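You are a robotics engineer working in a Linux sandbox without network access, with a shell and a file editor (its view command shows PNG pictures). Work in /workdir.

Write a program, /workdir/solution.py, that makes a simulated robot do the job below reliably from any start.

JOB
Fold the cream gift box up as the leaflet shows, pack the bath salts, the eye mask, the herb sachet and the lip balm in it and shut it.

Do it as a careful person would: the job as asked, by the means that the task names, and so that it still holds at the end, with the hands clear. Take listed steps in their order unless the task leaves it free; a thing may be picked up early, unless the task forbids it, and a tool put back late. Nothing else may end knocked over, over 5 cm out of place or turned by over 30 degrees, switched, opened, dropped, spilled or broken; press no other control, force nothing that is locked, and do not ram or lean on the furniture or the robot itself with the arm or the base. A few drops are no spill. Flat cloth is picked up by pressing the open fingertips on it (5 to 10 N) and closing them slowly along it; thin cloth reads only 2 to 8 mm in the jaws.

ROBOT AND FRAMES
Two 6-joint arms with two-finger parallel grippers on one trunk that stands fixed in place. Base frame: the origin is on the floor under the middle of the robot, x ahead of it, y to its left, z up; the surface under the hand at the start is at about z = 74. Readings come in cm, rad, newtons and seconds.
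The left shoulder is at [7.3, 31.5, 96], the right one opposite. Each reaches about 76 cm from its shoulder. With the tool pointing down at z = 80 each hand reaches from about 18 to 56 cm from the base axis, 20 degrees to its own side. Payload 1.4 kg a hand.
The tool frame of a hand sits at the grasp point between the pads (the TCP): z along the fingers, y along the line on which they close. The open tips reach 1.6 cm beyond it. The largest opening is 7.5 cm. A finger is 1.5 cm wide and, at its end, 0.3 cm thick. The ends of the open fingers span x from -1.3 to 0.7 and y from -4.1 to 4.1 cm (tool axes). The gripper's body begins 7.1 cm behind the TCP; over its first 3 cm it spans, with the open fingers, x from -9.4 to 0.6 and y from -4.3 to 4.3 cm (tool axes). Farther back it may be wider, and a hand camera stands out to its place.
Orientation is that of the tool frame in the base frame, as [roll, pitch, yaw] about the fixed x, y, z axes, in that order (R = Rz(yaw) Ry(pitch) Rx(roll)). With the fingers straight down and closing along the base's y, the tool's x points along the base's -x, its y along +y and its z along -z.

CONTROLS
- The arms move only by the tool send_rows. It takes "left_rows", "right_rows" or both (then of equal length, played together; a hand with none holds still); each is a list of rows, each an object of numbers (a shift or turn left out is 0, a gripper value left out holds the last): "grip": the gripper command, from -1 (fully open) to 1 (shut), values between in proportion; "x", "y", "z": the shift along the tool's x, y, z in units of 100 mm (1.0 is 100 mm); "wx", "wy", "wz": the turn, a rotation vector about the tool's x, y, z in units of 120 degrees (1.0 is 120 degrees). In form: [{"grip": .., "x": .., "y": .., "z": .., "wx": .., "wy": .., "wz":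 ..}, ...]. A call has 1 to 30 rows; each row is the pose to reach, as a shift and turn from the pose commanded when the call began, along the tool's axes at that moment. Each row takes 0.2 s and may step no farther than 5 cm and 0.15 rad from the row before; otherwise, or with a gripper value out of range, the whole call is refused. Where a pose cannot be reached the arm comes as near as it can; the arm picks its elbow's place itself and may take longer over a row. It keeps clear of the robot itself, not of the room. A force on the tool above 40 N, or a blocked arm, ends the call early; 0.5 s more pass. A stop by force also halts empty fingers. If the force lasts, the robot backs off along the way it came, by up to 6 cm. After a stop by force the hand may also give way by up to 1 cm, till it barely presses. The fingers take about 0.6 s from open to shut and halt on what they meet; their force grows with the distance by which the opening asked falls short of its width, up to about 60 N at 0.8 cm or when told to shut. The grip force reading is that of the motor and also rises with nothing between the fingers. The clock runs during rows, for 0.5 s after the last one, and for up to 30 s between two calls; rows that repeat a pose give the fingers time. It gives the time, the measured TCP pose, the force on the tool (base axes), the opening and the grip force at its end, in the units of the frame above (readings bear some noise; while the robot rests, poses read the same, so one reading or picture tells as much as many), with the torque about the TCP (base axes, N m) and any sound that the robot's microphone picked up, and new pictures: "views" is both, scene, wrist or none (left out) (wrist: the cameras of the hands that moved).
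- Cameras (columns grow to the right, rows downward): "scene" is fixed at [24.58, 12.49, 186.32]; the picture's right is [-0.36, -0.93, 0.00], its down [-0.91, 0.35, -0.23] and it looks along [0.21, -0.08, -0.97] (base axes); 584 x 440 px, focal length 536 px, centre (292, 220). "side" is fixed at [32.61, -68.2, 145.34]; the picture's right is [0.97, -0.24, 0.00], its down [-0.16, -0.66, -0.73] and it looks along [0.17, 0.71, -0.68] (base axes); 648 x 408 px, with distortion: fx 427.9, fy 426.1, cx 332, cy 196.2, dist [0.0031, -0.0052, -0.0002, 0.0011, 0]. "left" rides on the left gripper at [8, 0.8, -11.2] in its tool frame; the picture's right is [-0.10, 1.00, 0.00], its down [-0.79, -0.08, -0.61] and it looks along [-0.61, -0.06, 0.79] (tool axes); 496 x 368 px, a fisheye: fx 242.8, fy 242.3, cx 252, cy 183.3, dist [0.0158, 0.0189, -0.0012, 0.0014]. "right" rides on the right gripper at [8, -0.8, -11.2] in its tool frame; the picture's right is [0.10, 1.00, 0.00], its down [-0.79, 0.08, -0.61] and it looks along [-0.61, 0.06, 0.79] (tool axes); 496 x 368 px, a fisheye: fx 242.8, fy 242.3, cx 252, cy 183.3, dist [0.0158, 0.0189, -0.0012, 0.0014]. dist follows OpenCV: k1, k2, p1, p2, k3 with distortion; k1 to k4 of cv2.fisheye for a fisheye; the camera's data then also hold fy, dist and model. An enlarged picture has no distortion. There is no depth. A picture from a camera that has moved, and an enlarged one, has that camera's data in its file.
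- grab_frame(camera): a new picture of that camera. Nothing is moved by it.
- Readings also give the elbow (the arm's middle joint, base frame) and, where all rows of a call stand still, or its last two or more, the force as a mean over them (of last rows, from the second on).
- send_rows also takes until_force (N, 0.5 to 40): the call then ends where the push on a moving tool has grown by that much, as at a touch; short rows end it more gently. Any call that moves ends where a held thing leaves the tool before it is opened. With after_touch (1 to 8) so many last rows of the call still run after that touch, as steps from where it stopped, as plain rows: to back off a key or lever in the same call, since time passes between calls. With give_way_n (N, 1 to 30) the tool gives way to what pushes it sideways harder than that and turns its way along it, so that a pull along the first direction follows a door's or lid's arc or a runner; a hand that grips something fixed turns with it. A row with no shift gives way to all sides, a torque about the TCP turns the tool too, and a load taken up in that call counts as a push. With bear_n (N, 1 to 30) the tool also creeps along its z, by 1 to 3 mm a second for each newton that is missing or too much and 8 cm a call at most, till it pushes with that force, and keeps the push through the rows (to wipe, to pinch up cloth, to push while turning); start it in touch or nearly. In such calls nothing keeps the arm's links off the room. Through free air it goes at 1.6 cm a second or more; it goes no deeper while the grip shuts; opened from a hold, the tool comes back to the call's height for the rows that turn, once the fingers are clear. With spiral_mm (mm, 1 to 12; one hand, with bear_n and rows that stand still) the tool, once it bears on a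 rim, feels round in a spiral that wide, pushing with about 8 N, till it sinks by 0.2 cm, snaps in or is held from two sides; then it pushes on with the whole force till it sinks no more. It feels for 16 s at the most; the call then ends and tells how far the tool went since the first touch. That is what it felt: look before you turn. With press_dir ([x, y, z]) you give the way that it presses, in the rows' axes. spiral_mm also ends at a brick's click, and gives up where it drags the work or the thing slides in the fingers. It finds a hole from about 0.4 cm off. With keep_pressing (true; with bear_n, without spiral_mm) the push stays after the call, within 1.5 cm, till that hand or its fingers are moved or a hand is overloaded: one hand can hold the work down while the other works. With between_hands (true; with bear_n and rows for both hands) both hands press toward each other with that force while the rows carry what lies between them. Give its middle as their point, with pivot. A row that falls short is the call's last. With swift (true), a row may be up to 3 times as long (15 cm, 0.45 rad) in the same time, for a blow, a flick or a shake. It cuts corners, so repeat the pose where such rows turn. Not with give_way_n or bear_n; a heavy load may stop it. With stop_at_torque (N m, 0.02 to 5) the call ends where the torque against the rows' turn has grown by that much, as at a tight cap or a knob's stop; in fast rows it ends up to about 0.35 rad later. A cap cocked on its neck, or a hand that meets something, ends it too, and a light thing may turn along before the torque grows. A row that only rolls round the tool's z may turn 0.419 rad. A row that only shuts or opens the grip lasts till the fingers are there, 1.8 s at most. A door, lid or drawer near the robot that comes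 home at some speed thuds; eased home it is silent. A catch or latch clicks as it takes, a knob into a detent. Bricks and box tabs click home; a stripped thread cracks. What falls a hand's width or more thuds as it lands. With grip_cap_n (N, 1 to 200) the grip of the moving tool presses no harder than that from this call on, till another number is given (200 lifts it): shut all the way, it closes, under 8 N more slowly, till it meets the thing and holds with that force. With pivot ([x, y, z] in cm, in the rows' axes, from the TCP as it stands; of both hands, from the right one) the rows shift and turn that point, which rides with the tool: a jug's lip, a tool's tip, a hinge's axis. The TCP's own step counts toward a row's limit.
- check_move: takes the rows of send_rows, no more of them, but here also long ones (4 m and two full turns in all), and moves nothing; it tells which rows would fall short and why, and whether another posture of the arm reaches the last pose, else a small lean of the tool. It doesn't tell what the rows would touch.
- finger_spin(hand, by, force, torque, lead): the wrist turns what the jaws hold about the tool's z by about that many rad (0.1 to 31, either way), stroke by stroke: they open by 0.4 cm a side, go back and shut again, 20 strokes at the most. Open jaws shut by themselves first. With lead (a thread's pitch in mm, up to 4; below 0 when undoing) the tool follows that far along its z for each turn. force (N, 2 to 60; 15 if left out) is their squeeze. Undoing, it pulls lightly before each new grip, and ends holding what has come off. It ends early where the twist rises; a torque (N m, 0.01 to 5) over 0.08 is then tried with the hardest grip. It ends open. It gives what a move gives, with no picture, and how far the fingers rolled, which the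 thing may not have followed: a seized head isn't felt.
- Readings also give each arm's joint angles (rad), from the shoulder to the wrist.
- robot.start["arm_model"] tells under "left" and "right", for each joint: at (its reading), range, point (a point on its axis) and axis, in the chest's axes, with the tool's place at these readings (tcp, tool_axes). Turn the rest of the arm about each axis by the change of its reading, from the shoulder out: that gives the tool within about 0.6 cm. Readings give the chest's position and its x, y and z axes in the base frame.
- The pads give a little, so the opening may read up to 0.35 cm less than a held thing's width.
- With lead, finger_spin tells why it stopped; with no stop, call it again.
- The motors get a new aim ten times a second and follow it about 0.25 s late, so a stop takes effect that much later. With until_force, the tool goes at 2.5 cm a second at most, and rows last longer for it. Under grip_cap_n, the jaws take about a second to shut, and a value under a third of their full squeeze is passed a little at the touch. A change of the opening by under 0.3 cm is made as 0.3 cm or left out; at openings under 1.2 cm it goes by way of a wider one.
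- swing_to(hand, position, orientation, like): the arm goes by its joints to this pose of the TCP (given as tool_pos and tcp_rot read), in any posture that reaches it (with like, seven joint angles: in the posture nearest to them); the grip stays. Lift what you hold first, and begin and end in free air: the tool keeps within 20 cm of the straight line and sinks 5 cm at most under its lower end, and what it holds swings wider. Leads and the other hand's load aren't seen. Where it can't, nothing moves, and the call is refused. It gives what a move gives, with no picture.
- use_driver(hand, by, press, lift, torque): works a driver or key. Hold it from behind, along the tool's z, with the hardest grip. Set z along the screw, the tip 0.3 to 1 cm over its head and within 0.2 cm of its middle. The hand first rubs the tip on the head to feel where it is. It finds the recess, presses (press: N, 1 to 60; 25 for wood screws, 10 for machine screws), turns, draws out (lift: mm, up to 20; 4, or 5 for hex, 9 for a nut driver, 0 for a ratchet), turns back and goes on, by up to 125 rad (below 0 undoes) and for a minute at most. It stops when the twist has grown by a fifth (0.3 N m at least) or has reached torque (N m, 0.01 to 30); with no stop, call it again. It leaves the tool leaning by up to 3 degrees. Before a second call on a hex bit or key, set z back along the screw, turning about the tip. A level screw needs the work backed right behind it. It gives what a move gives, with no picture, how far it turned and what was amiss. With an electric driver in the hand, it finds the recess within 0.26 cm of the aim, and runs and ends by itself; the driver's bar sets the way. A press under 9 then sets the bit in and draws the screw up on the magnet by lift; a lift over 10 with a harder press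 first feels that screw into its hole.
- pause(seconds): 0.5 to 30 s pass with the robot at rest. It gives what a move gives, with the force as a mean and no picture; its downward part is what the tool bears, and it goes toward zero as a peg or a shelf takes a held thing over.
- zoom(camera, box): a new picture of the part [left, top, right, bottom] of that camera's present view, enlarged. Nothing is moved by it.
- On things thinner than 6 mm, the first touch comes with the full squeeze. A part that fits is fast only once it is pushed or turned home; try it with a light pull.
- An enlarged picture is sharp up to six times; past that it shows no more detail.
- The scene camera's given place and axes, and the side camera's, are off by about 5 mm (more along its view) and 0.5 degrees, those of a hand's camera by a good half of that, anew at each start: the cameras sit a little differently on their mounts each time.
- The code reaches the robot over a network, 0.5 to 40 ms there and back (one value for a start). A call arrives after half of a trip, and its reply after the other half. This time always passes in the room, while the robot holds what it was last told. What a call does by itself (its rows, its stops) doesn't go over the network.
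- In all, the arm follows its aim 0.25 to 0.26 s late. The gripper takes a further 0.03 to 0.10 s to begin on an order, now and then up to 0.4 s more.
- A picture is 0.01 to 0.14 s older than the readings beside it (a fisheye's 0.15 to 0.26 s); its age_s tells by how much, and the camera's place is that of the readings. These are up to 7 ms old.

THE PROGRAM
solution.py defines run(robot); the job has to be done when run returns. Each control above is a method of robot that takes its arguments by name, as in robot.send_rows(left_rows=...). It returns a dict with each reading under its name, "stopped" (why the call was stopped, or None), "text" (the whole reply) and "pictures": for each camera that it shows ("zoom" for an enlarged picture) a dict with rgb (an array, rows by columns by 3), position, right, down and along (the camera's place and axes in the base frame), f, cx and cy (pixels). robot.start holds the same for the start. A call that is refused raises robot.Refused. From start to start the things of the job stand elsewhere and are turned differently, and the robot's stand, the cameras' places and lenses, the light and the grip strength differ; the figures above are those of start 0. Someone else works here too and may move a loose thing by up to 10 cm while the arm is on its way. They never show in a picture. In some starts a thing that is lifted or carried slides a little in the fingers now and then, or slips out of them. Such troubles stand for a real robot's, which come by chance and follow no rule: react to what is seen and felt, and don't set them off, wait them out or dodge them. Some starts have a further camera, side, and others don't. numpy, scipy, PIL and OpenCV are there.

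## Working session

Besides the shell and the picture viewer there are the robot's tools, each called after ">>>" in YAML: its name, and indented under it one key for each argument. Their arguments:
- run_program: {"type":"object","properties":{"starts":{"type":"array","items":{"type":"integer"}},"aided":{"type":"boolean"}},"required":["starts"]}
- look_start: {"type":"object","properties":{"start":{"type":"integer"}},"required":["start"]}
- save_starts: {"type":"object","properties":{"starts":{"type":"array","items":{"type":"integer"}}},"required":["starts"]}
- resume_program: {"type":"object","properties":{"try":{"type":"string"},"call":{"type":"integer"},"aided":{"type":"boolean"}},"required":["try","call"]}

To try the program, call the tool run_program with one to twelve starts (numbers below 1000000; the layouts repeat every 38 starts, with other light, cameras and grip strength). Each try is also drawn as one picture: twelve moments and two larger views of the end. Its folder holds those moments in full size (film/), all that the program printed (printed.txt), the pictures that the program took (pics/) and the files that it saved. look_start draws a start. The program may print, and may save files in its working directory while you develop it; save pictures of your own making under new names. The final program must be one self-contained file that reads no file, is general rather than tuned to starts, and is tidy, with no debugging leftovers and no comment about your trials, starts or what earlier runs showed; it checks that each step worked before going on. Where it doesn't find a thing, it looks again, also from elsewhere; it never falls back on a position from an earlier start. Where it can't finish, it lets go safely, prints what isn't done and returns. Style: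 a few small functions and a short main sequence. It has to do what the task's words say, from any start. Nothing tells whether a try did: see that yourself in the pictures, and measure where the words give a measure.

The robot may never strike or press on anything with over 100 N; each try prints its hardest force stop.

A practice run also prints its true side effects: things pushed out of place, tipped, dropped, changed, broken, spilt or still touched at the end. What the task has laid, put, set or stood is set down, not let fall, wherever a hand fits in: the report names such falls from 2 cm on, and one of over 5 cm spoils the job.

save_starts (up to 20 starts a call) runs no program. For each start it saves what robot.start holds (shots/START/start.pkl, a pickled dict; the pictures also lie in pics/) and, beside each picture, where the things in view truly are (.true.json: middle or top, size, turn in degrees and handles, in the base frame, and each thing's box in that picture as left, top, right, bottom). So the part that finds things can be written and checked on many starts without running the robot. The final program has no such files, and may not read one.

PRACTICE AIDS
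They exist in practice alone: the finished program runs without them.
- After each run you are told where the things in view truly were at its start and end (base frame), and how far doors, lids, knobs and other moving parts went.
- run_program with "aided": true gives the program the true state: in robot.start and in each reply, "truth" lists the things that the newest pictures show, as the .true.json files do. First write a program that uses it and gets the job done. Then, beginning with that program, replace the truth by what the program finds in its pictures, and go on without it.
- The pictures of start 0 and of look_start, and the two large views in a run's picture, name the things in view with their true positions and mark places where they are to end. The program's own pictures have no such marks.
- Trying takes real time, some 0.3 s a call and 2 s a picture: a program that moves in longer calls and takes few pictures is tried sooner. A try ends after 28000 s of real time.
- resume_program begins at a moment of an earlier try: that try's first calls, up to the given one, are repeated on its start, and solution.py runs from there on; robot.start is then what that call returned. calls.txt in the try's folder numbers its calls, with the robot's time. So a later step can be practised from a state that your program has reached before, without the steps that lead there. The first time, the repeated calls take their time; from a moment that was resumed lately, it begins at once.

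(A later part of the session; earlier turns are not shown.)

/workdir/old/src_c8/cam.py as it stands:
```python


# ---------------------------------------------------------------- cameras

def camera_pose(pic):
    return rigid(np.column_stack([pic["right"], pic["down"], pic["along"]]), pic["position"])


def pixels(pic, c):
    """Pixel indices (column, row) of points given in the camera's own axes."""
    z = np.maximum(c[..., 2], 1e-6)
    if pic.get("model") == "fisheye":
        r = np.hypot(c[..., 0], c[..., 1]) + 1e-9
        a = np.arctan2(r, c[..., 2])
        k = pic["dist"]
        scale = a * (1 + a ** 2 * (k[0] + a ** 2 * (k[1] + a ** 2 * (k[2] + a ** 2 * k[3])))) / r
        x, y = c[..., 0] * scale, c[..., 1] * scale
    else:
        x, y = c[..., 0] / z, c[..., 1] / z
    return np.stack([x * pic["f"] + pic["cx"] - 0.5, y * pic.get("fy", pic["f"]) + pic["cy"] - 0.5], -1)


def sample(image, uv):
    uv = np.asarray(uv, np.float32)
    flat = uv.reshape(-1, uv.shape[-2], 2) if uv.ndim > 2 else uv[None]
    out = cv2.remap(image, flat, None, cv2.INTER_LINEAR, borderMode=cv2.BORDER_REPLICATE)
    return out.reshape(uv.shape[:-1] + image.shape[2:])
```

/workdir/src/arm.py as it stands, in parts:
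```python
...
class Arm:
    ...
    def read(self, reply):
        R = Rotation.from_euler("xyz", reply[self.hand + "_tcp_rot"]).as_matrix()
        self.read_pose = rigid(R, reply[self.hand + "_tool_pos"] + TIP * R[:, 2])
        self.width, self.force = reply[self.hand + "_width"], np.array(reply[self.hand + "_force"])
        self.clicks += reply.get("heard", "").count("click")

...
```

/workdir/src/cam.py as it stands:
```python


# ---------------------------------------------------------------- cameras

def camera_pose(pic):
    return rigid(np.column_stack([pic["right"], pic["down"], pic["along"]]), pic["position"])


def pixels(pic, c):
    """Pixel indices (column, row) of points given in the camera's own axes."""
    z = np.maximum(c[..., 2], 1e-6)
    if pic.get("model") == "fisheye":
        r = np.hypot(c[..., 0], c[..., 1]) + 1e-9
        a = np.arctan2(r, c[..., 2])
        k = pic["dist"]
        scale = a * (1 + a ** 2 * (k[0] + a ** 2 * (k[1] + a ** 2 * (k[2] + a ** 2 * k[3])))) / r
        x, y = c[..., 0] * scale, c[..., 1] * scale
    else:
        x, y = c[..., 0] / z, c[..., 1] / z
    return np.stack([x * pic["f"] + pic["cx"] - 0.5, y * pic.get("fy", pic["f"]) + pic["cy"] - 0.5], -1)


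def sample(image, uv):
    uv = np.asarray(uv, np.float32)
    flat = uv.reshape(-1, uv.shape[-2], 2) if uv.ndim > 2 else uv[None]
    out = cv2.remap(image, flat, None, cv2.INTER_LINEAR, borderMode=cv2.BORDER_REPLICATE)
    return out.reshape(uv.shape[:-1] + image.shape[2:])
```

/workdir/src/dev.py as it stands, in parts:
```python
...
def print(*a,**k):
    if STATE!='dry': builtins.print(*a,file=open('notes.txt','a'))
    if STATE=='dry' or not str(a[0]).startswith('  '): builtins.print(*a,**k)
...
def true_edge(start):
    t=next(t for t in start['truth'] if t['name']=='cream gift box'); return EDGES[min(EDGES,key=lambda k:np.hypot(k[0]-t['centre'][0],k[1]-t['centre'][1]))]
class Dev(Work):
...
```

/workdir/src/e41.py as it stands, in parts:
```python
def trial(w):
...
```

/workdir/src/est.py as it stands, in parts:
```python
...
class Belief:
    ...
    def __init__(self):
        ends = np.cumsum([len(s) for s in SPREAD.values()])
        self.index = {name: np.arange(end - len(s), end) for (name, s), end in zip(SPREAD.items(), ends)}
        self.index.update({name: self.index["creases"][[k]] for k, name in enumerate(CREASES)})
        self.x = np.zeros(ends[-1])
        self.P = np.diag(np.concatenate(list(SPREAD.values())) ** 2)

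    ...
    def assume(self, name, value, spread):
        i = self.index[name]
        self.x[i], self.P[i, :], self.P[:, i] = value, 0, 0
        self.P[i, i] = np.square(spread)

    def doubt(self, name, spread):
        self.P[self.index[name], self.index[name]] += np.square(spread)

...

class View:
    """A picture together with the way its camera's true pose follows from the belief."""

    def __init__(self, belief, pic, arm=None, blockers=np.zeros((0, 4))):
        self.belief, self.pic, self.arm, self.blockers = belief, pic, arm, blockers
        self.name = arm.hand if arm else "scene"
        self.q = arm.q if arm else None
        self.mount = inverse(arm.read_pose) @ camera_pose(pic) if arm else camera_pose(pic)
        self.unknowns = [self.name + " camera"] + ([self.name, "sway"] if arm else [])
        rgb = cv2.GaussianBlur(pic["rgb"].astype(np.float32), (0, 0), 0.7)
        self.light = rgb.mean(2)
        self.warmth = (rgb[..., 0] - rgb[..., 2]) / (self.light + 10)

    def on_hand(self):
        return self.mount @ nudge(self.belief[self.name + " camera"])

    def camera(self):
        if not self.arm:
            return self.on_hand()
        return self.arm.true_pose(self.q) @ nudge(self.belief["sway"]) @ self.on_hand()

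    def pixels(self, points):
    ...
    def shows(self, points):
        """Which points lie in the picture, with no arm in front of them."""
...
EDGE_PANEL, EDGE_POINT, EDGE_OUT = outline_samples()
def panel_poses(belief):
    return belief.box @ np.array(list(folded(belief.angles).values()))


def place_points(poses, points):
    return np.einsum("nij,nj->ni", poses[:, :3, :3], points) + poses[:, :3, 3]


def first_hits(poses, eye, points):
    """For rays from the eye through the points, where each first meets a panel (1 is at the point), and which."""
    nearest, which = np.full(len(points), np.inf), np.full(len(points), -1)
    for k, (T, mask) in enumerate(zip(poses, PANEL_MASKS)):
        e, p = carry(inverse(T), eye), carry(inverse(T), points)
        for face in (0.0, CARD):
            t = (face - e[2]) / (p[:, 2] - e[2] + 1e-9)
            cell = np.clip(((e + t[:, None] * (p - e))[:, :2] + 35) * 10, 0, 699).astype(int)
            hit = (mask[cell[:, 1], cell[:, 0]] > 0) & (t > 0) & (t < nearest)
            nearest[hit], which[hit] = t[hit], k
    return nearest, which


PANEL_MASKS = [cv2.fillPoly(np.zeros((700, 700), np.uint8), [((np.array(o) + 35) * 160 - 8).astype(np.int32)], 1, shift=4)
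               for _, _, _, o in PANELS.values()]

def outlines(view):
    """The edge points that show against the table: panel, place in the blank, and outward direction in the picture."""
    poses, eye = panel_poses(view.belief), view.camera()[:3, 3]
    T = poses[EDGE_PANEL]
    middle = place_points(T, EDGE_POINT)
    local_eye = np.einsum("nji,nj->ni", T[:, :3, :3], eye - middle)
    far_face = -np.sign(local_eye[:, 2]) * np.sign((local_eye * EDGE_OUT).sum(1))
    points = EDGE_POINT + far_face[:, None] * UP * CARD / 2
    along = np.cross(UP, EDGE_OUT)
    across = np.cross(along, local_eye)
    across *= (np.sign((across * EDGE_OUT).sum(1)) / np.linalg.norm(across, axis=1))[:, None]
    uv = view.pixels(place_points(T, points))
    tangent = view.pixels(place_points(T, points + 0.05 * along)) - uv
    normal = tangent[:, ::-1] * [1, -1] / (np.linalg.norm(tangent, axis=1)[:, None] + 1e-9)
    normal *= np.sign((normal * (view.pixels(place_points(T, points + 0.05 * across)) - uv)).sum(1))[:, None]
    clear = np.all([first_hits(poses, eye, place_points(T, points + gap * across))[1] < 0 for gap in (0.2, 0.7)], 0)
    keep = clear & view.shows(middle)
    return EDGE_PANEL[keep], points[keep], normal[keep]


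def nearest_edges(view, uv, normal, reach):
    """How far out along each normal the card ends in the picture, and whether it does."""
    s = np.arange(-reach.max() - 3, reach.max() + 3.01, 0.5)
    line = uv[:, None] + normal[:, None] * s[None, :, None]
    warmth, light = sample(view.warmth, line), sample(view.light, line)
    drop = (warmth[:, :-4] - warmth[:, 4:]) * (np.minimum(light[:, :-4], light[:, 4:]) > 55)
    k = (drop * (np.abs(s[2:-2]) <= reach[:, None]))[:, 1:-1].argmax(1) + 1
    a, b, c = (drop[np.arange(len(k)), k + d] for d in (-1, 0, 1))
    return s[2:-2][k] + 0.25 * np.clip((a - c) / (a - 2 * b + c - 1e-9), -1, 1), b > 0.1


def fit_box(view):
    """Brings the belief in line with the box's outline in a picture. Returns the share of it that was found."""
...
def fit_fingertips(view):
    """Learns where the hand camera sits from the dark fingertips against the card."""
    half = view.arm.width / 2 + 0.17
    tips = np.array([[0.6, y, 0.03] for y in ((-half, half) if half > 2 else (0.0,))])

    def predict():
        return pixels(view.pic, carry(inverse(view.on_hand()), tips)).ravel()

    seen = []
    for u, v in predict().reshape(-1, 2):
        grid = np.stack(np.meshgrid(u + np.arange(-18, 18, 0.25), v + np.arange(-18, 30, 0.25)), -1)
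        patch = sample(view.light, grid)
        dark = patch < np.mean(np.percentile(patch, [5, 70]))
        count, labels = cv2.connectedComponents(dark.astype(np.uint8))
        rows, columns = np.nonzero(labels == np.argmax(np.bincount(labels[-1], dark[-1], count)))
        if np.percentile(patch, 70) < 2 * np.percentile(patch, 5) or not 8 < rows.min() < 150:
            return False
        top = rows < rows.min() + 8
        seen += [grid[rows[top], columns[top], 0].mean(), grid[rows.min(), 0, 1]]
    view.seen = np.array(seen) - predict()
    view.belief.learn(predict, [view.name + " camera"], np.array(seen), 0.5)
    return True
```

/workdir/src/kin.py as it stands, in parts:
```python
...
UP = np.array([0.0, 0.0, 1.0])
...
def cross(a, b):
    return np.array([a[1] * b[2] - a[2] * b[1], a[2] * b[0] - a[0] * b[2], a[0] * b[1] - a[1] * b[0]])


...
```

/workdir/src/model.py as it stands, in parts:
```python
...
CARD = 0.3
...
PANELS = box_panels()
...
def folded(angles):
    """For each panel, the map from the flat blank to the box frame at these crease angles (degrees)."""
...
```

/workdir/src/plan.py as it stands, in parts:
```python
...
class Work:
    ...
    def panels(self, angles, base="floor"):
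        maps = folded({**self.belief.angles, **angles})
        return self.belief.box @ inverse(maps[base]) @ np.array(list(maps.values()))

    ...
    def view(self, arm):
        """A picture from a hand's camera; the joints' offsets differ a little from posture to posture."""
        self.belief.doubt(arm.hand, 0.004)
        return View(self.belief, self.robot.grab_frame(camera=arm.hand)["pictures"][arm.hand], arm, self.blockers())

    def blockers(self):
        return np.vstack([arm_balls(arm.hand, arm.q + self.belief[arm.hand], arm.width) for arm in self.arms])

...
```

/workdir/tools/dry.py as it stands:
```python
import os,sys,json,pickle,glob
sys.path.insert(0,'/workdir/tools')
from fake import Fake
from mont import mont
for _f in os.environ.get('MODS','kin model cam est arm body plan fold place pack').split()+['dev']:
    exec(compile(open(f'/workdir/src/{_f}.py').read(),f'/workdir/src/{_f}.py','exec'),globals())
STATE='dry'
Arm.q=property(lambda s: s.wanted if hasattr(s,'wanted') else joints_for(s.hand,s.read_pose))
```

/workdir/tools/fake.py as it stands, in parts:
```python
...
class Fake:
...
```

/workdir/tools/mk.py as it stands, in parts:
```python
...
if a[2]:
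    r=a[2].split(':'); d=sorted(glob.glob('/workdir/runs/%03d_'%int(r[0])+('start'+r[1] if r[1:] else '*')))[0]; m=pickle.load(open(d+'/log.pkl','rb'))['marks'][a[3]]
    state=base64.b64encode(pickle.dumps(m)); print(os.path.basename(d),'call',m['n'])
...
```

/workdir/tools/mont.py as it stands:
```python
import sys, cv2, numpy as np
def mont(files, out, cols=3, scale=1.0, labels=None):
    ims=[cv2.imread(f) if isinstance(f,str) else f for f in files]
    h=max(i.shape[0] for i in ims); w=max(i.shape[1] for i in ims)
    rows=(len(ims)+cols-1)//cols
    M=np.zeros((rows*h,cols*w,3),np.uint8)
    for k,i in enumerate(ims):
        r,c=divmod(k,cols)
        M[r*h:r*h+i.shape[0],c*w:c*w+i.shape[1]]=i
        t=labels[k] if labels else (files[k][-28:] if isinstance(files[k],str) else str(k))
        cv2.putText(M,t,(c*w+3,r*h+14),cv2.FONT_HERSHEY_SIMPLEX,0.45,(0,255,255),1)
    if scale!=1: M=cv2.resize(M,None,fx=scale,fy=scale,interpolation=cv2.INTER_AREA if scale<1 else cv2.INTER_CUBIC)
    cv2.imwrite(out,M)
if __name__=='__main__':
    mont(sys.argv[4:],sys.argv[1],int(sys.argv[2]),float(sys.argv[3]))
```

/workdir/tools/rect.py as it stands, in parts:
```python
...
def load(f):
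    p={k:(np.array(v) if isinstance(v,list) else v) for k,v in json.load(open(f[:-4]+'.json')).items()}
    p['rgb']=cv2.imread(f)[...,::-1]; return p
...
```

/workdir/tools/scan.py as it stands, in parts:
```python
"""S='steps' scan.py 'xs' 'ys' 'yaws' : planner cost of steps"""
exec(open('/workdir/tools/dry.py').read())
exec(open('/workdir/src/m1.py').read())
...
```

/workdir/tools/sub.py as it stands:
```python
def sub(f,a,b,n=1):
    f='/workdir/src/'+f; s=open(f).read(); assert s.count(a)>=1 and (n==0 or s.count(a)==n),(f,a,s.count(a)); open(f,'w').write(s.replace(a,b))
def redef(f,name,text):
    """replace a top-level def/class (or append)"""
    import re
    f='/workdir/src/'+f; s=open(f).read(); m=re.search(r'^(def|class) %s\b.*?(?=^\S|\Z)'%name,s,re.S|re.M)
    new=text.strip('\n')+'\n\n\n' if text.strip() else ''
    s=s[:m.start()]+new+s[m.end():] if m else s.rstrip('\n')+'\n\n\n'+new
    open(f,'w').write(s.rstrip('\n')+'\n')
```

```bash
cd /workdir && export OMP_NUM_THREADS=1 OPENBLAS_NUM_THREADS=1 && cp -r src old/src_c10a && python3 - <<'E'
import sys; sys.path.insert(0,'tools')
from sub import *
sub('est.py','''    def __init__(self, belief, pic, arm=None, blockers=np.zeros((0, 4))):
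''','''    def __init__(self, belief, pic, arm, blockers, tint):
''')
sub('est.py','''        self.light = rgb.mean(2)
        self.warmth = (rgb[..., 0] - rgb[..., 2]) / (self.light + 10)
''','''        self.light = rgb.mean(2)
        self.chroma = (np.log(rgb + 6) @ [[1, -0.5], [0, 1], [-1, -0.5]] - tint).astype(np.float32)
        self.slope = np.dstack(np.gradient(np.log(self.light + 20))[::-1])
        self.table = self.coloured((0, 0), (0.07, 0.05))
        self.card = self.coloured(CREAM, (0.1, 0.07)) - self.table

    def coloured(self, chroma, tolerance):
        """For each pixel, from 0 to 1, whether it has this warmth and greenness, counted from the table's."""
        off = np.linalg.norm((self.chroma - chroma) / tolerance, axis=2)
        return (np.clip(4 - 3.5 * off, 0, 1) * (self.light > 40)).astype(np.float32)
''')
sub('est.py','sample(view.warmth, line)','sample(view.chroma, line)[..., 0]')
sub('est.py','''    view.seen = np.array(seen) - predict()
''','')
sub('est.py','''class View:''','''CREAM = (0.335, 0.015)


class View:''')
redef('est.py','first_hits','''
def first_hits(poses, eye, points):
    """For rays from the eye through the points, where each first meets a panel (1 is at the point)."""
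    local = (np.vstack([eye, points]) - poses[:, None, :3, 3]) @ poses[:, :3, :3]
    start, ray = local[:, :1], local[:, 1:] - local[:, :1]
    t = (np.reshape([0.02, CARD - 0.02], (2, 1, 1)) - start[..., 2]) / (ray[..., 2] + 1e-9)
    cell = np.clip((start[..., :2] + t[..., None] * ray[..., :2] + 35) * 10, 0, 699).astype(int)
    hit = PANEL_MASKS[np.arange(len(poses))[:, None], cell[..., 1], cell[..., 0]] & (t > 0)
    return np.where(hit, t, np.inf).min((0, 1))
''')
sub('est.py','''PANEL_MASKS = [cv2.fillPoly(np.zeros((700, 700), np.uint8), [((np.array(o) + 35) * 160 - 8).astype(np.int32)], 1, shift=4)
               for _, _, _, o in PANELS.values()]''','''PANEL_MASKS = np.array([cv2.fillPoly(np.zeros((700, 700), np.uint8), [((np.array(o) + 35) * 160 - 8).astype(np.int32)], 1, shift=4)
                        for _, _, _, o in PANELS.values()])''')
sub('est.py',"first_hits(poses, eye, place_points(T, points + gap * across))[1] < 0","np.isinf(first_hits(poses, eye, place_points(T, points + gap * across)))")
sub('cam.py',"a = np.arctan2(r, c[..., 2])","a = np.minimum(np.arctan2(r, c[..., 2]), 1.5)")
E
cat > src/see.py <<'E'


# ---------------------------------------------------------------- reading the creases' angles

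def lineage(name):
    return [name] + lineage(PANELS[name][0]) if name else []


def covered(image, outlines_in_pixels):
    """The sum of an image over the area within the outlines."""
    mask = np.zeros(image.shape, np.uint8)
    for uv in outlines_in_pixels:
        cv2.fillPoly(mask, [np.round(np.clip(uv, -4000, 4000) * 8).astype(np.int32)], 1, shift=3)
    return cv2.mean(image, mask)[0] * cv2.countNonZero(mask)


def agreement(view, poses, moved):
    """How well a picture bears the panels out: by the card within their outline, and by the edges of the moved ones."""
    eye = view.camera()[:3, 3]
    uv = view.pixels(place_points(poses[EDGE_PANEL], EDGE_POINT))
    area = covered(view.card, [uv[EDGE_PANEL == k] for k in range(len(poses))])
    T, out = np.tile(poses[EDGE_PANEL[moved]], (2, 1, 1)), np.tile(EDGE_OUT[moved], (2, 1))
    flat = np.vstack([EDGE_POINT[moved] + face * UP for face in (-CARD / 2, CARD / 2)])
    points = place_points(T, flat)
    seen = view.shows(points) & (first_hits(poses, eye, place_points(T, flat + 0.12 * out)) > 1)
    uv = view.pixels(points)
    along = view.pixels(place_points(T, flat + 0.1 * np.cross(UP, out))) - uv
    length, slope = np.linalg.norm(along, axis=1) + 1e-6, sample(view.slope, uv)
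    across = (np.abs(slope[:, 0] * along[:, 1] - slope[:, 1] * along[:, 0]) - 2 * np.abs((slope * along).sum(1))) / length
    weight = seen * length * np.linalg.norm(points - eye, axis=1) / (0.1 * view.pic["f"])
    return area / view.scale ** 2 * AREA + weight @ (np.clip(across / SHARP, 0, 1) - BASE)


AREA, SHARP, BASE = 1.0, 0.03, 0.3


def read_creases(belief, views, names):
    """Turns these creases, in thought, to where the pictures agree best with them."""
    expected, angles = belief.angles, belief.angles
    turns = [{name: 1} for name in names] + [{PANELS[name][0]: 1, name: -1.2} for name in names if PANELS[name][0] in names]
    for offsets in [np.arange(-120, 121, 3)] * min(len(names), 2) + [np.arange(-6, 6.1, 1)]:
        for shares in turns:
            moved = np.array([next(iter(shares)) in lineage(name) for name in PANELS])[EDGE_PANEL]

            def score(trial):
                poses = belief.box @ np.array(list(folded(trial).values()))
                return sum(agreement(view, poses, moved) for view in views) - 0.03 * sum(abs(trial[name] - expected[name]) for name in shares)

            trials = [{**angles, **{name: angles[name] + share * offset for name, share in shares.items()}} for offset in offsets]
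            angles = max((trial for trial in trials if all(-30 < trial[name] < 115 for name in shares)), key=score)
    for name in names:
        belief.assume(name, angles[name], 1.5)
E
cat > tools/views.py <<'E'
"""stored views: groups of (hand view, zoom view) with truth"""
import os; os.environ.setdefault('MODS','kin model cam est see arm body plan fold place pack')
exec(open('/workdir/tools/dry.py').read().replace('Arm.q=property','_q=property'))
def tint_of(w,pic,arm):
    v=View(w.belief,pic,arm,w.blockers(),0); P=np.array([[x,y,74] for x in np.arange(w.edge+3,w.edge+32) for y in np.arange(-55,55.)])
    t=sample(v.chroma,v.pixels(P[v.shows(P)])); t=t[np.argsort(t[:,0])]; return np.median(t[len(t)//10:len(t)*4//10],0)
def opened(d):
    s=int(d.split('start')[1]); w=Dev(Fake(s)); w.dry=True; w.edge=true_edge(w.robot.start)
    w.tints={n:tint_of(w,w.robot.start['pictures'][n],a) for n,a in (('scene',None),('left',w.arms[0]),('right',w.arms[1]))}
    return w,pickle.load(open(d+'/log.pkl','rb'))['views']
def restore(w,v,belief=True):
    if belief: w.belief.x,w.belief.P=v['x'].copy(),v['P'].copy()
    for a,st in zip(w.arms,v['arms']): a.__dict__.update(st)
    arm=next((a for a in w.arms if a.hand==v['hand']),None)
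    return View(w.belief,v['pic'],arm,w.blockers(),w.tints[v['hand'] or 'scene'])
def draw(view,size=(500,375)):
    im=view.pic['rgb'][...,::-1].copy(); P=panel_poses(view.belief); pts=place_points(P[EDGE_PANEL],EDGE_POINT)
    vis=first_hits(P,view.camera()[:3,3],place_points(P[EDGE_PANEL],EDGE_POINT+.15*EDGE_OUT))>.98
    for u,s in zip(view.pixels(pts)[vis],view.shows(pts)[vis]): cv2.circle(im,tuple(int(round(x)) for x in np.clip(u,-99,999)),1,(0,0,255) if s else (255,80,0),-1)
    return cv2.resize(im,size)
E
python3 - <<'E'
import pickle,glob
for f in sorted(glob.glob('/workdir/runs/0[3-9]*/log.pkl')):
    try: d=pickle.load(open(f,'rb')); print(f[14:26],len(d['views']),list(d['marks']),end=' | ') if len(d['views'])>8 else 0
    except Exception: pass
E
```

```text
037_start2/l 14 ['begin', 'side-', 'trouble'] | 038_start37/ 14 ['begin', 'side-', 'trouble'] | 039_start0/l 37 ['begin', 'side-', 'trouble'] | 039_start37/ 35 ['begin', 'side-', 'trouble'] | 040_start0/l 11 ['x'] | 041_start37/ 21 ['trouble'] | 042_start37/ 15 ['x'] | 044_start37/ 21 ['trouble'] | 045_start37/ 21 ['trouble'] | 049_start37/ 26 ['side+', 'backear+', 'backear-', 'frontear-', 'frontear+'] | 051_start37/ 12 ['trouble'] | 052_start37/ 9 ['tipfront', 'trouble'] | 057_start37/ 12 ['again', 'tipfront', 'up', 'trouble'] | 058_start37/ 9 ['relax', 'crease', 'trouble'] | 072_start37/ 9 ['tipback', 'back', 'trouble'] | 073_start37/ 21 ['back', 'wing+', 'wing-', 'flap'] | 074_start37/ 12 ['trouble'] | 075_start37/ 31 ['back', 'wing+', 'wing-', 'flap', 'pack', 'trouble'] | 077_start37/ 14 ['shut'] | 078_start37/ 9 ['x'] | 080_start37/ 38 ['wing+', 'wing-', 'flap', 'pack', 'shut'] | 081_start37/ 14 ['lowered', 'shut'] | 082_start13/ 36 ['begin', 'home', 'trouble'] | 082_start24/ 9 ['begin', 'home', 'trouble']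 | 082_start7/l 34 ['begin', 'home', 'trouble'] | 
```

```bash
cd /workdir && export OMP_NUM_THREADS=1 OPENBLAS_NUM_THREADS=1 && python3 - <<'E'
import sys; sys.path.insert(0,'tools')
from sub import *
sub('see.py',"area / view.scale ** 2 * AREA","area * (np.linalg.norm(eye - view.belief['box'][:3] - 3 * UP) / view.pic['f']) ** 2 * AREA")
E
cat > tools/v1.py <<'E'
exec(open('/workdir/tools/views.py').read())
from multiprocessing import Pool
exec(os.environ.get('P',''))
def one(d):
    w,V=opened(d); out=[]
    for k,(a,b) in enumerate(zip(V,V[1:])):
        if not(a['hand'] and not b['hand'] and b['n']==a['n']+1): continue
        views=[restore(w,b),restore(w,a)]; true=w.robot.angles(b['T']); old=w.belief.angles
        names=sorted([n for n in true if abs(true[n]-old[n])>3],key=lambda n:-abs(true[n]-old[n]))
        if not names: continue
        t=time.time()
        if os.environ.get('EXP'):
            for n in names: w.belief.assume(n,true[n]+np.random.choice([-8,8]),1)
        start=w.belief.angles
        w.belief.doubt('box',[.3,.3,0,.02]); w.belief.doubt(a['hand'],.004)
        for n in names: w.belief.doubt(n,60)
        sh=[fit_box(v) for v in views]
        for n in names: w.belief.assume(n,start[n],1)
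        read_creases(w.belief,views,names); now=w.belief.angles
        err=max(abs(now[n]-true[n]) for n in names)
        out.append((err,f"{d[5:]} {k} {sh[0]:.2f} {sh[1]:.2f} {time.time()-t:.1f}s "+' '.join(f"{n}:{old[n]:.0f}>{true[n]:.0f}|{now[n]:.0f}" for n in names)))
        if err>3: cv2.imwrite(f'/tmp/v_{d[5:8]}_{k}.png',np.hstack([draw(v) for v in views]))
    return out
if __name__=='__main__':
    R=sum(Pool(2).map(one,[d for r in sys.argv[1:] for d in glob.glob('runs/%03d_*'%int(r))],1),[])
    for e,l in R:
        if e>float(os.environ.get('TH',3)): print(l)
    print(len(R),np.percentile([e for e,_ in R],[50,75,90,100]))
E
time python3 tools/v1.py 37 39 49 52 57 58 72 75 80
```

```text
037_start2 4 0.99 0.83 0.8s side-:2>8|13
039_start0 14 0.85 0.64 0.8s side-:2>5|18
039_start0 28 0.87 0.64 0.8s side+:2>5|9
039_start37 9 0.50 0.46 0.8s side-:0>8|2
049_start37 1 0.67 0.53 0.8s side+:-0>11|15
052_start37 4 0.67 0.40 6.2s top:1>68|76 front:19>84|88 front ear+:65>114|94 front ear-:76>115|89 side+:82>64|60 side-:80>62|63
052_start37 7 0.67 0.69 6.3s front:66>84|90 side-:64>77|75 top:61>74|64 side+:66>77|79 front ear-:98>108|86 front ear+:98>107|86
058_start37 4 0.84 0.86 4.0s top:1>28|60 front:40>52|47 inner:67>73|47
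058_start37 7 0.78 0.88 0.7s top:28>12|19
072_start37 4 0.86 0.52 2.4s back:0>12|13 top:81>77|85
072_start37 7 0.61 0.01 4.4s lid:-1>46|34 back:12>48|36 back ear-:81>86|86
075_start37 1 0.71 0.91 4.9s lid:-0>30|49 back:11>31|15 flap:0>9|0
075_start37 16 0.72 0.60 2.3s flap:9>77|74 back:34>11|14
080_start37 13 0.61 0.72 4.4s flap:-2>76|16 back:34>11|-20 lid:24>28|73
080_start37 31 0.78 0.66 0.7s flap:76>90|85
080_start37 35 0.75 0.93 5.2s flap:10>35|-16 lid:89>68|62 back ear-:83>89|84 back:89>85|92
36 [ 2.09  7.13 23.45 60.29]
real	0m45.700s
user	1m11.785s
sys	0m0.871s
```

```bash
cd /workdir && python3 tools/mont.py /tmp/m.png 1 1.15 /tmp/v_039_14.png /tmp/v_075_1.png /tmp/v_080_13.png /tmp/v_058_4.png
```

```text
(no output)
```

View /tmp/m.png

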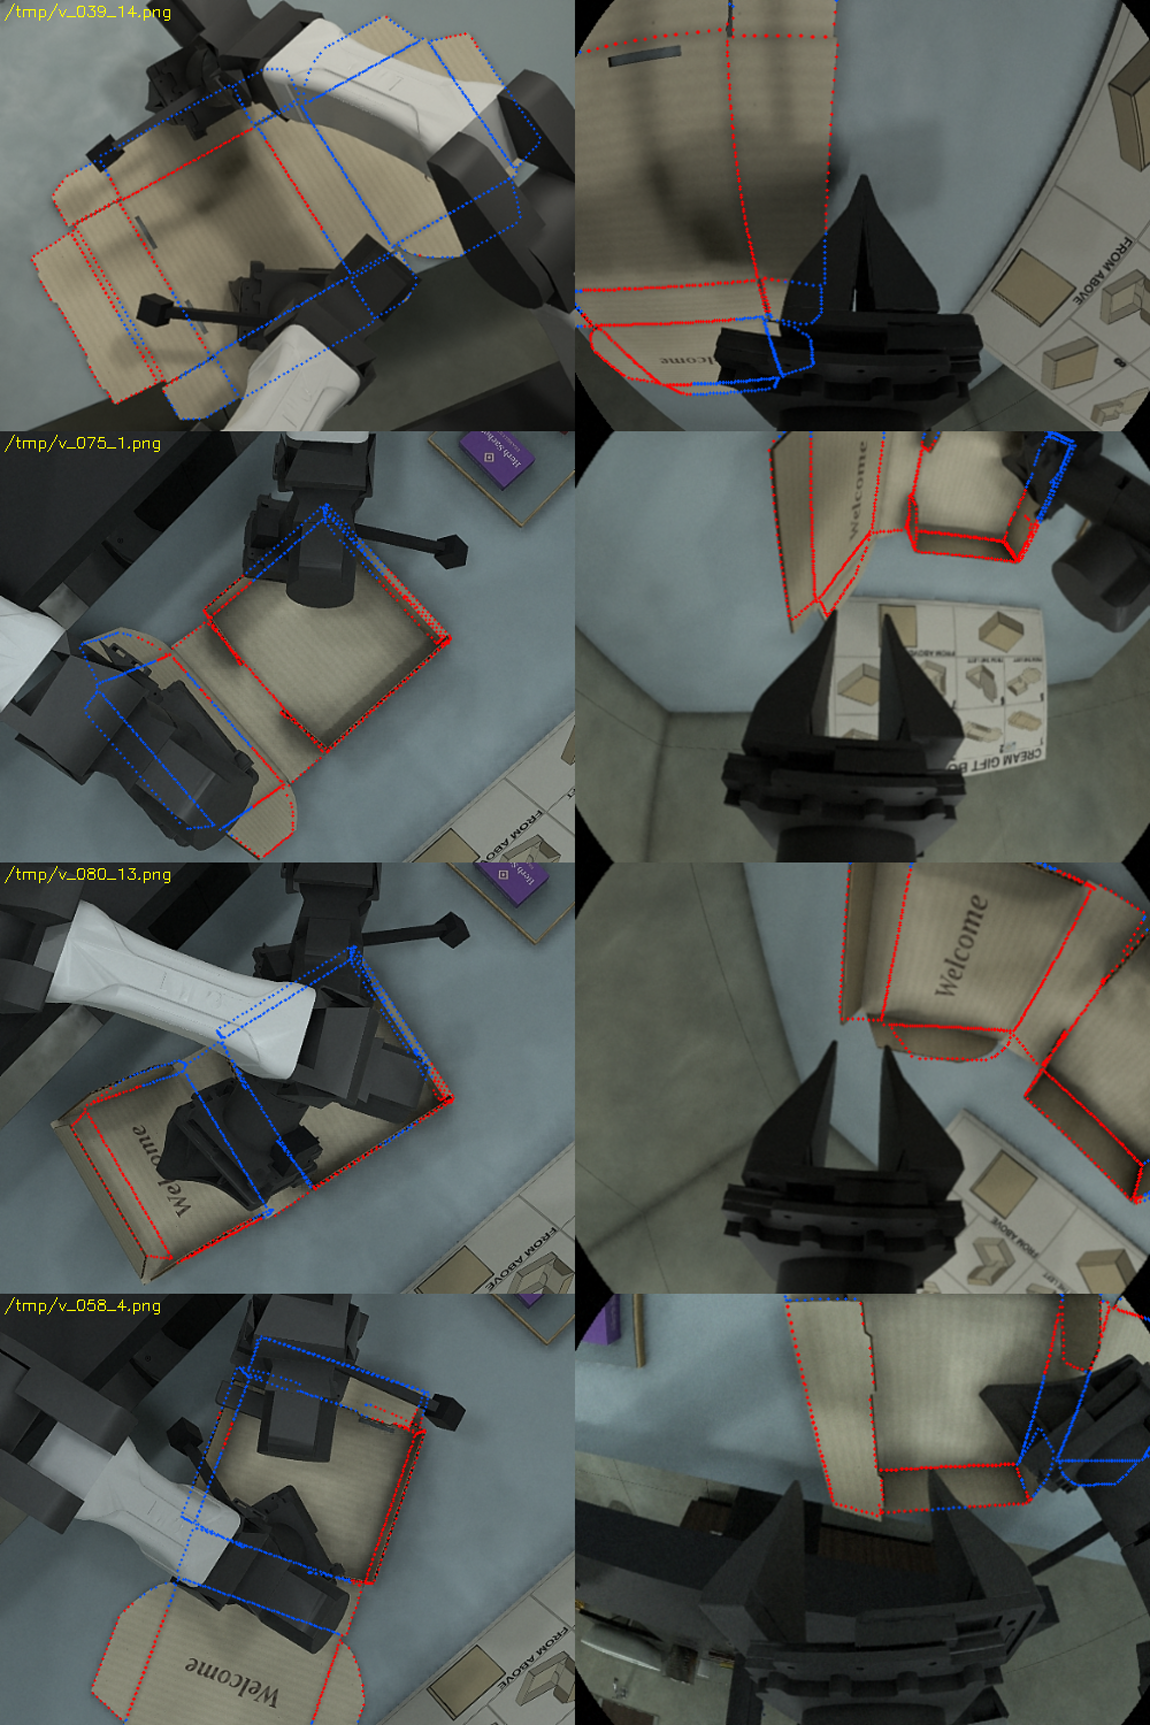

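```bash
cd /workdir && export OMP_NUM_THREADS=1 OPENBLAS_NUM_THREADS=1 && python3 - <<'E'
import sys; sys.path.insert(0,'tools')
from sub import *
redef('see.py','read_creases','''
def climb(score, start, spread, rounds=12):
    """The best point near a start, found by drawing ever more narrowly round the best ones so far."""
    random, tried = np.random.default_rng(0), [(score(start), np.array(start))]
    shape = np.diag(np.square(spread) * np.ones(len(start)))
    for _ in range(rounds):
        tried += [(score(x), x) for x in random.multivariate_normal(tried[0][1], shape, 8 * len(start))]
        tried.sort(key=lambda pair: -pair[0])
        shape = 0.3 * shape + np.cov([x for _, x in tried[:3 * len(start)]], rowvar=False)
    return tried[0]


def read_creases(belief, views, names):
    """Turns these creases, in thought, to where the pictures agree best with them."""
    expected = np.array([belief.angles[name] for name in names])
    moved = np.array([bool(set(names) & set(lineage(name))) for name in PANELS])[EDGE_PANEL]

    def score(angles):
        poses = belief.box @ np.array(list(folded({**belief.angles, **dict(zip(names, angles))}).values()))
        return sum(agreement(view, poses, moved) for view in views) - 0.05 * np.abs(angles - expected).sum()

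    best = expected
    for one in [*np.eye(len(names), dtype=bool)[::-1]] * min(len(names), 2):
        best = max([best] + [np.where(one, angle, best) for angle in range(-15, 112, 3)], key=score)
    for name, angle in zip(names, climb(score, best, 7.0, 4 * min(len(names), 3))[1]):
        belief.assume(name, angle, 3.0)
''')
s=open('tools/v1.py').read()
s=s.replace("read_creases(w.belief,views,names); now=w.belief.angles","""read_creases(w.belief,views,names); mid=w.belief.angles
        w.belief.doubt('box',[.1,.1,0,.01]); w.belief.doubt(a['hand'],.004); sh=[fit_box(v) for v in views]; now=w.belief.angles""")
s=s.replace("|{now[n]:.0f}","|{mid[n]:.0f}|{now[n]:.0f}")
s=s.replace("if not names: continue","""if not names or len(names)>3: continue
        if 'top' in names: names.remove('top'); w.belief.assume('top',true['top'],1)
        if not names: continue""")
open('tools/v1.py','w').write(s)
E
time TH=2 python3 tools/v1.py 37 39 49 52 57 58 72 75 80;  EXP=1 python3 tools/v1.py 37 39 49 52 57 58 72 75 80
```

```text
037_start2 4 0.99 0.85 1.2s side-:2>8|12|12
039_start0 14 0.84 0.64 1.2s side-:2>5|18|17
039_start0 28 0.87 0.65 1.2s side+:2>5|9|9
039_start37 9 0.46 0.88 1.2s side-:0>8|1|4
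049_start37 1 0.80 0.53 1.2s side+:-0>11|14|14
052_start37 1 0.86 0.79 1.3s front:0>19|18|21
058_start37 4 0.83 0.88 3.2s front:40>52|54|53 inner:67>73|72|70
072_start37 7 0.84 0.15 7.5s lid:-1>46|34|43 back:12>48|36|28 back ear-:81>86|80|80
075_start37 1 0.91 0.60 6.8s lid:-0>30|6|25 back:11>31|41|35 flap:0>9|87|86
075_start37 13 0.77 0.53 1.1s wing-:0>73|79|90
075_start37 16 0.75 0.92 4.2s flap:9>77|74|78 back:34>11|15|13
080_start37 1 0.88 0.76 2.8s wing+:1>89|92|91 flap:9>-2|-2|-1
080_start37 7 0.85 0.87 1.1s wing-:0>89|86|86
080_start37 13 0.73 0.90 7.1s flap:-2>76|83|77 back:34>11|24|17 lid:24>28|10|24
080_start37 31 0.79 0.67 1.1s flap:76>90|85|84
080_start37 33 0.79 0.89 3.7s flap:90>10|-35|-38 lid:73>89|91|92
32 [ 1.71  3.72 16.96 77.59]
037_start2 4 0.99 0.84 1.3s side-:2>8|14|13
039_start0 14 0.84 0.64 1.2s side-:2>5|18|17
039_start0 28 0.87 0.65 1.2s side+:2>5|9|9
039_start37 9 0.62 0.83 1.3s side-:0>8|22|21
039_start37 12 0.48 0.52 1.2s side-:8>79|86|93
072_start37 7 0.78 0.15 6.8s lid:-1>46|44|44 back:12>48|27|27 back ear-:81>86|82|82
080_start37 13 0.73 0.68 4.4s flap:-2>76|78|72 back:34>11|17|11 lid:24>28|21|35
080_start37 31 0.78 0.67 0.7s flap:76>90|85|84
080_start37 33 0.77 0.90 2.4s flap:90>10|12|14 lid:73>89|87|87
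32 [ 1.8   3.83 11.24 21.25]
real	0m44.731s
user	1m14.090s
sys	0m0.674s
```

```bash
cd /workdir && export OMP_NUM_THREADS=1 OPENBLAS_NUM_THREADS=1 && cat > /tmp/a.py <<'E'
exec(open('/workdir/tools/views.py').read())
ims=[]
for d,k in (('runs/039_start0',14),('runs/039_start37',9),('runs/037_start2',4)):
    w,V=opened(d); a,b=V[k:k+2]
    views=[restore(w,b),restore(w,a)]; true=w.robot.angles(b['T']); print(true,b['T']['cream gift box']); 
    for n in true: w.belief.assume(n,true[n],.2)
    w.belief.doubt('box',[.3,.3,0,.02]); w.belief.doubt(a['hand'],.004)
    print([fit_box(v) for v in views],w.belief['box'],w.belief['scene camera'],w.belief[a['hand']])
    ims.append(np.hstack([draw(v,(640,480)) for v in views]))
    moved=np.array(['side-' in lineage(name) for name in PANELS])[EDGE_PANEL]
    for v in views:
        for AREA in (0,1):
            s=np.array([agreement(v,w.panels({'side-':x}),moved) for x in range(-2,26,2)]); print(v.name,AREA,(s-s.max()).round(1))
cv2.imwrite('/tmp/m.png',np.vstack(ims[:2]))
E
python3 /tmp/a.py
```

```text
{'side+': 0.0, 'back ear+': 0.0, 'front ear+': 0.0, 'back': 0.0, 'wing+': 0.0, 'front': 0.0, 'lid': 0.0, 'top': 0.0, 'inner': -0.0, 'side-': 5.2, 'flap': 0.0, 'wing-': 0.0, 'front ear-': 0.0, 'back ear-': 0.0} {'name': 'cream gift box', 'centre': [38.3, -11.1, 74.1], 'size': [17.3, 15.8, 0.3], 'yaw': -172.0, 'tilt': 0, 'foot_top_z': [74.0, 74.3]}
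[np.float64(0.8472222222222222), np.float64(0.6376811594202898)] [ 38.35 -11.    74.    -3.01] [ 0.08  0.08 -0.31 -0.01  0.    0.01] [-0.02  0.06 -0.1   0.13  0.   -0.03]
scene 0 [-12.5 -10.8 -11.5 -11.5 -12.   -4.8  -0.2  -0.1  -0.    0.   -0.2  -0.3  -0.6 -11.4]
scene 1 [-12.4 -10.7 -11.5 -11.4 -11.9  -4.8  -0.2  -0.1  -0.    0.   -0.2  -0.3  -0.5 -11.4]
right 0 [-20.3 -10.5  -2.5   0.   -5.7  -6.8  -5.5  -5.9  -5.5  -4.4  -3.4  -4.7 -11.9 -21.4]
right 1 [-20.5 -10.6  -2.5   0.   -5.6  -6.8  -5.4  -5.9  -5.5  -4.3  -3.4  -4.7 -12.  -21.9]
{'side+': 0.0, 'front ear+': 0.0, 'front': 0.0, 'back ear+': 0.0, 'top': -0.0, 'back': 0.0, 'inner': -0.0, 'side-': 8.0, 'front ear-': 0.0, 'flap': 0.0, 'wing+': 0.0, 'lid': 0.0, 'wing-': 0.0, 'back ear-': 0.0} {'name': 'cream gift box', 'centre': [34.4, -6.1, 74.1], 'size': [17.3, 15.8, 0.3], 'yaw': 176.0, 'tilt': 0, 'foot_top_z': [74.0, 74.3]}
[np.float64(0.4778761061946903), np.float64(0.8970588235294118)] [34.79 -6.3  74.    3.07] [ 0.53 -0.02  3.81  0.   -0.01  0.  ] [-0.02  0.    0.    0.01 -0.02  0.05]
scene 0 [-15.1 -14.8 -14.8 -13.7 -13.4 -10.9  -8.5  -9.7  -8.1  -6.5  -2.4   0.   -9.5  -8.2]
scene 1 [-16.8 -16.6 -16.5 -15.1 -14.7 -12.1  -9.4 -10.3  -8.4  -6.6  -2.4   0.   -9.7  -8.9]
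right 0 [ -4.3  -4.   -3.7  -2.5  -3.5  -5.4   0.   -2.   -3.3  -5.2 -13.7 -24.8 -34.3 -45.5]
right 1 [ -4.5  -4.1  -3.8  -2.5  -3.5  -5.5   0.   -1.9  -3.2  -5.2 -14.1 -25.9 -36.4 -48.9]
{'front ear+': 0.0, 'front': 0.0, 'top': -0.0, 'inner': -0.0, 'side+': 0.0, 'front ear-': 0.0, 'side-': 8.0, 'back ear+': 0.0, 'back': 0.0, 'back ear-': 0.0, 'wing+': 0.0, 'lid': 0.0, 'flap': 0.0, 'wing-': 0.0} {'name': 'cream gift box', 'centre': [36.1, -15.2, 74.1], 'size': [17.3, 15.8, 0.3], 'yaw': -164.0, 'tilt': 0, 'foot_top_z': [74.0, 74.3]}
[np.float64(1.0), np.float64(0.821917808219178)] [ 35.99 -14.93  74.    -2.87] [ 0.01 -0.02  0.91 -0.    0.01 -0.  ] [ 0.    0.03 -0.03  0.05  0.03 -0.03]
scene 0 [-14.3  -7.1  -6.7  -5.7  -5.8  -5.3  -0.6   0.   -0.7  -1.2  -1.4 -11.6 -16.  -20. ]
scene 1 [-14.3  -7.2  -6.7  -5.8  -5.8  -5.3  -0.6   0.   -0.7  -1.2  -1.4 -11.6 -16.1 -20.5]
right 0 [ -5.2  -8.3 -14.7 -15.4 -13.8 -10.5  -3.3  -0.7   0.   -2.1  -4.8 -12.5 -23.9 -32.2]
right 1 [ -5.4  -8.5 -14.9 -15.5 -13.8 -10.5  -3.3  -0.6   0.   -2.1  -5.1 -13.5 -25.9 -35.4]
```

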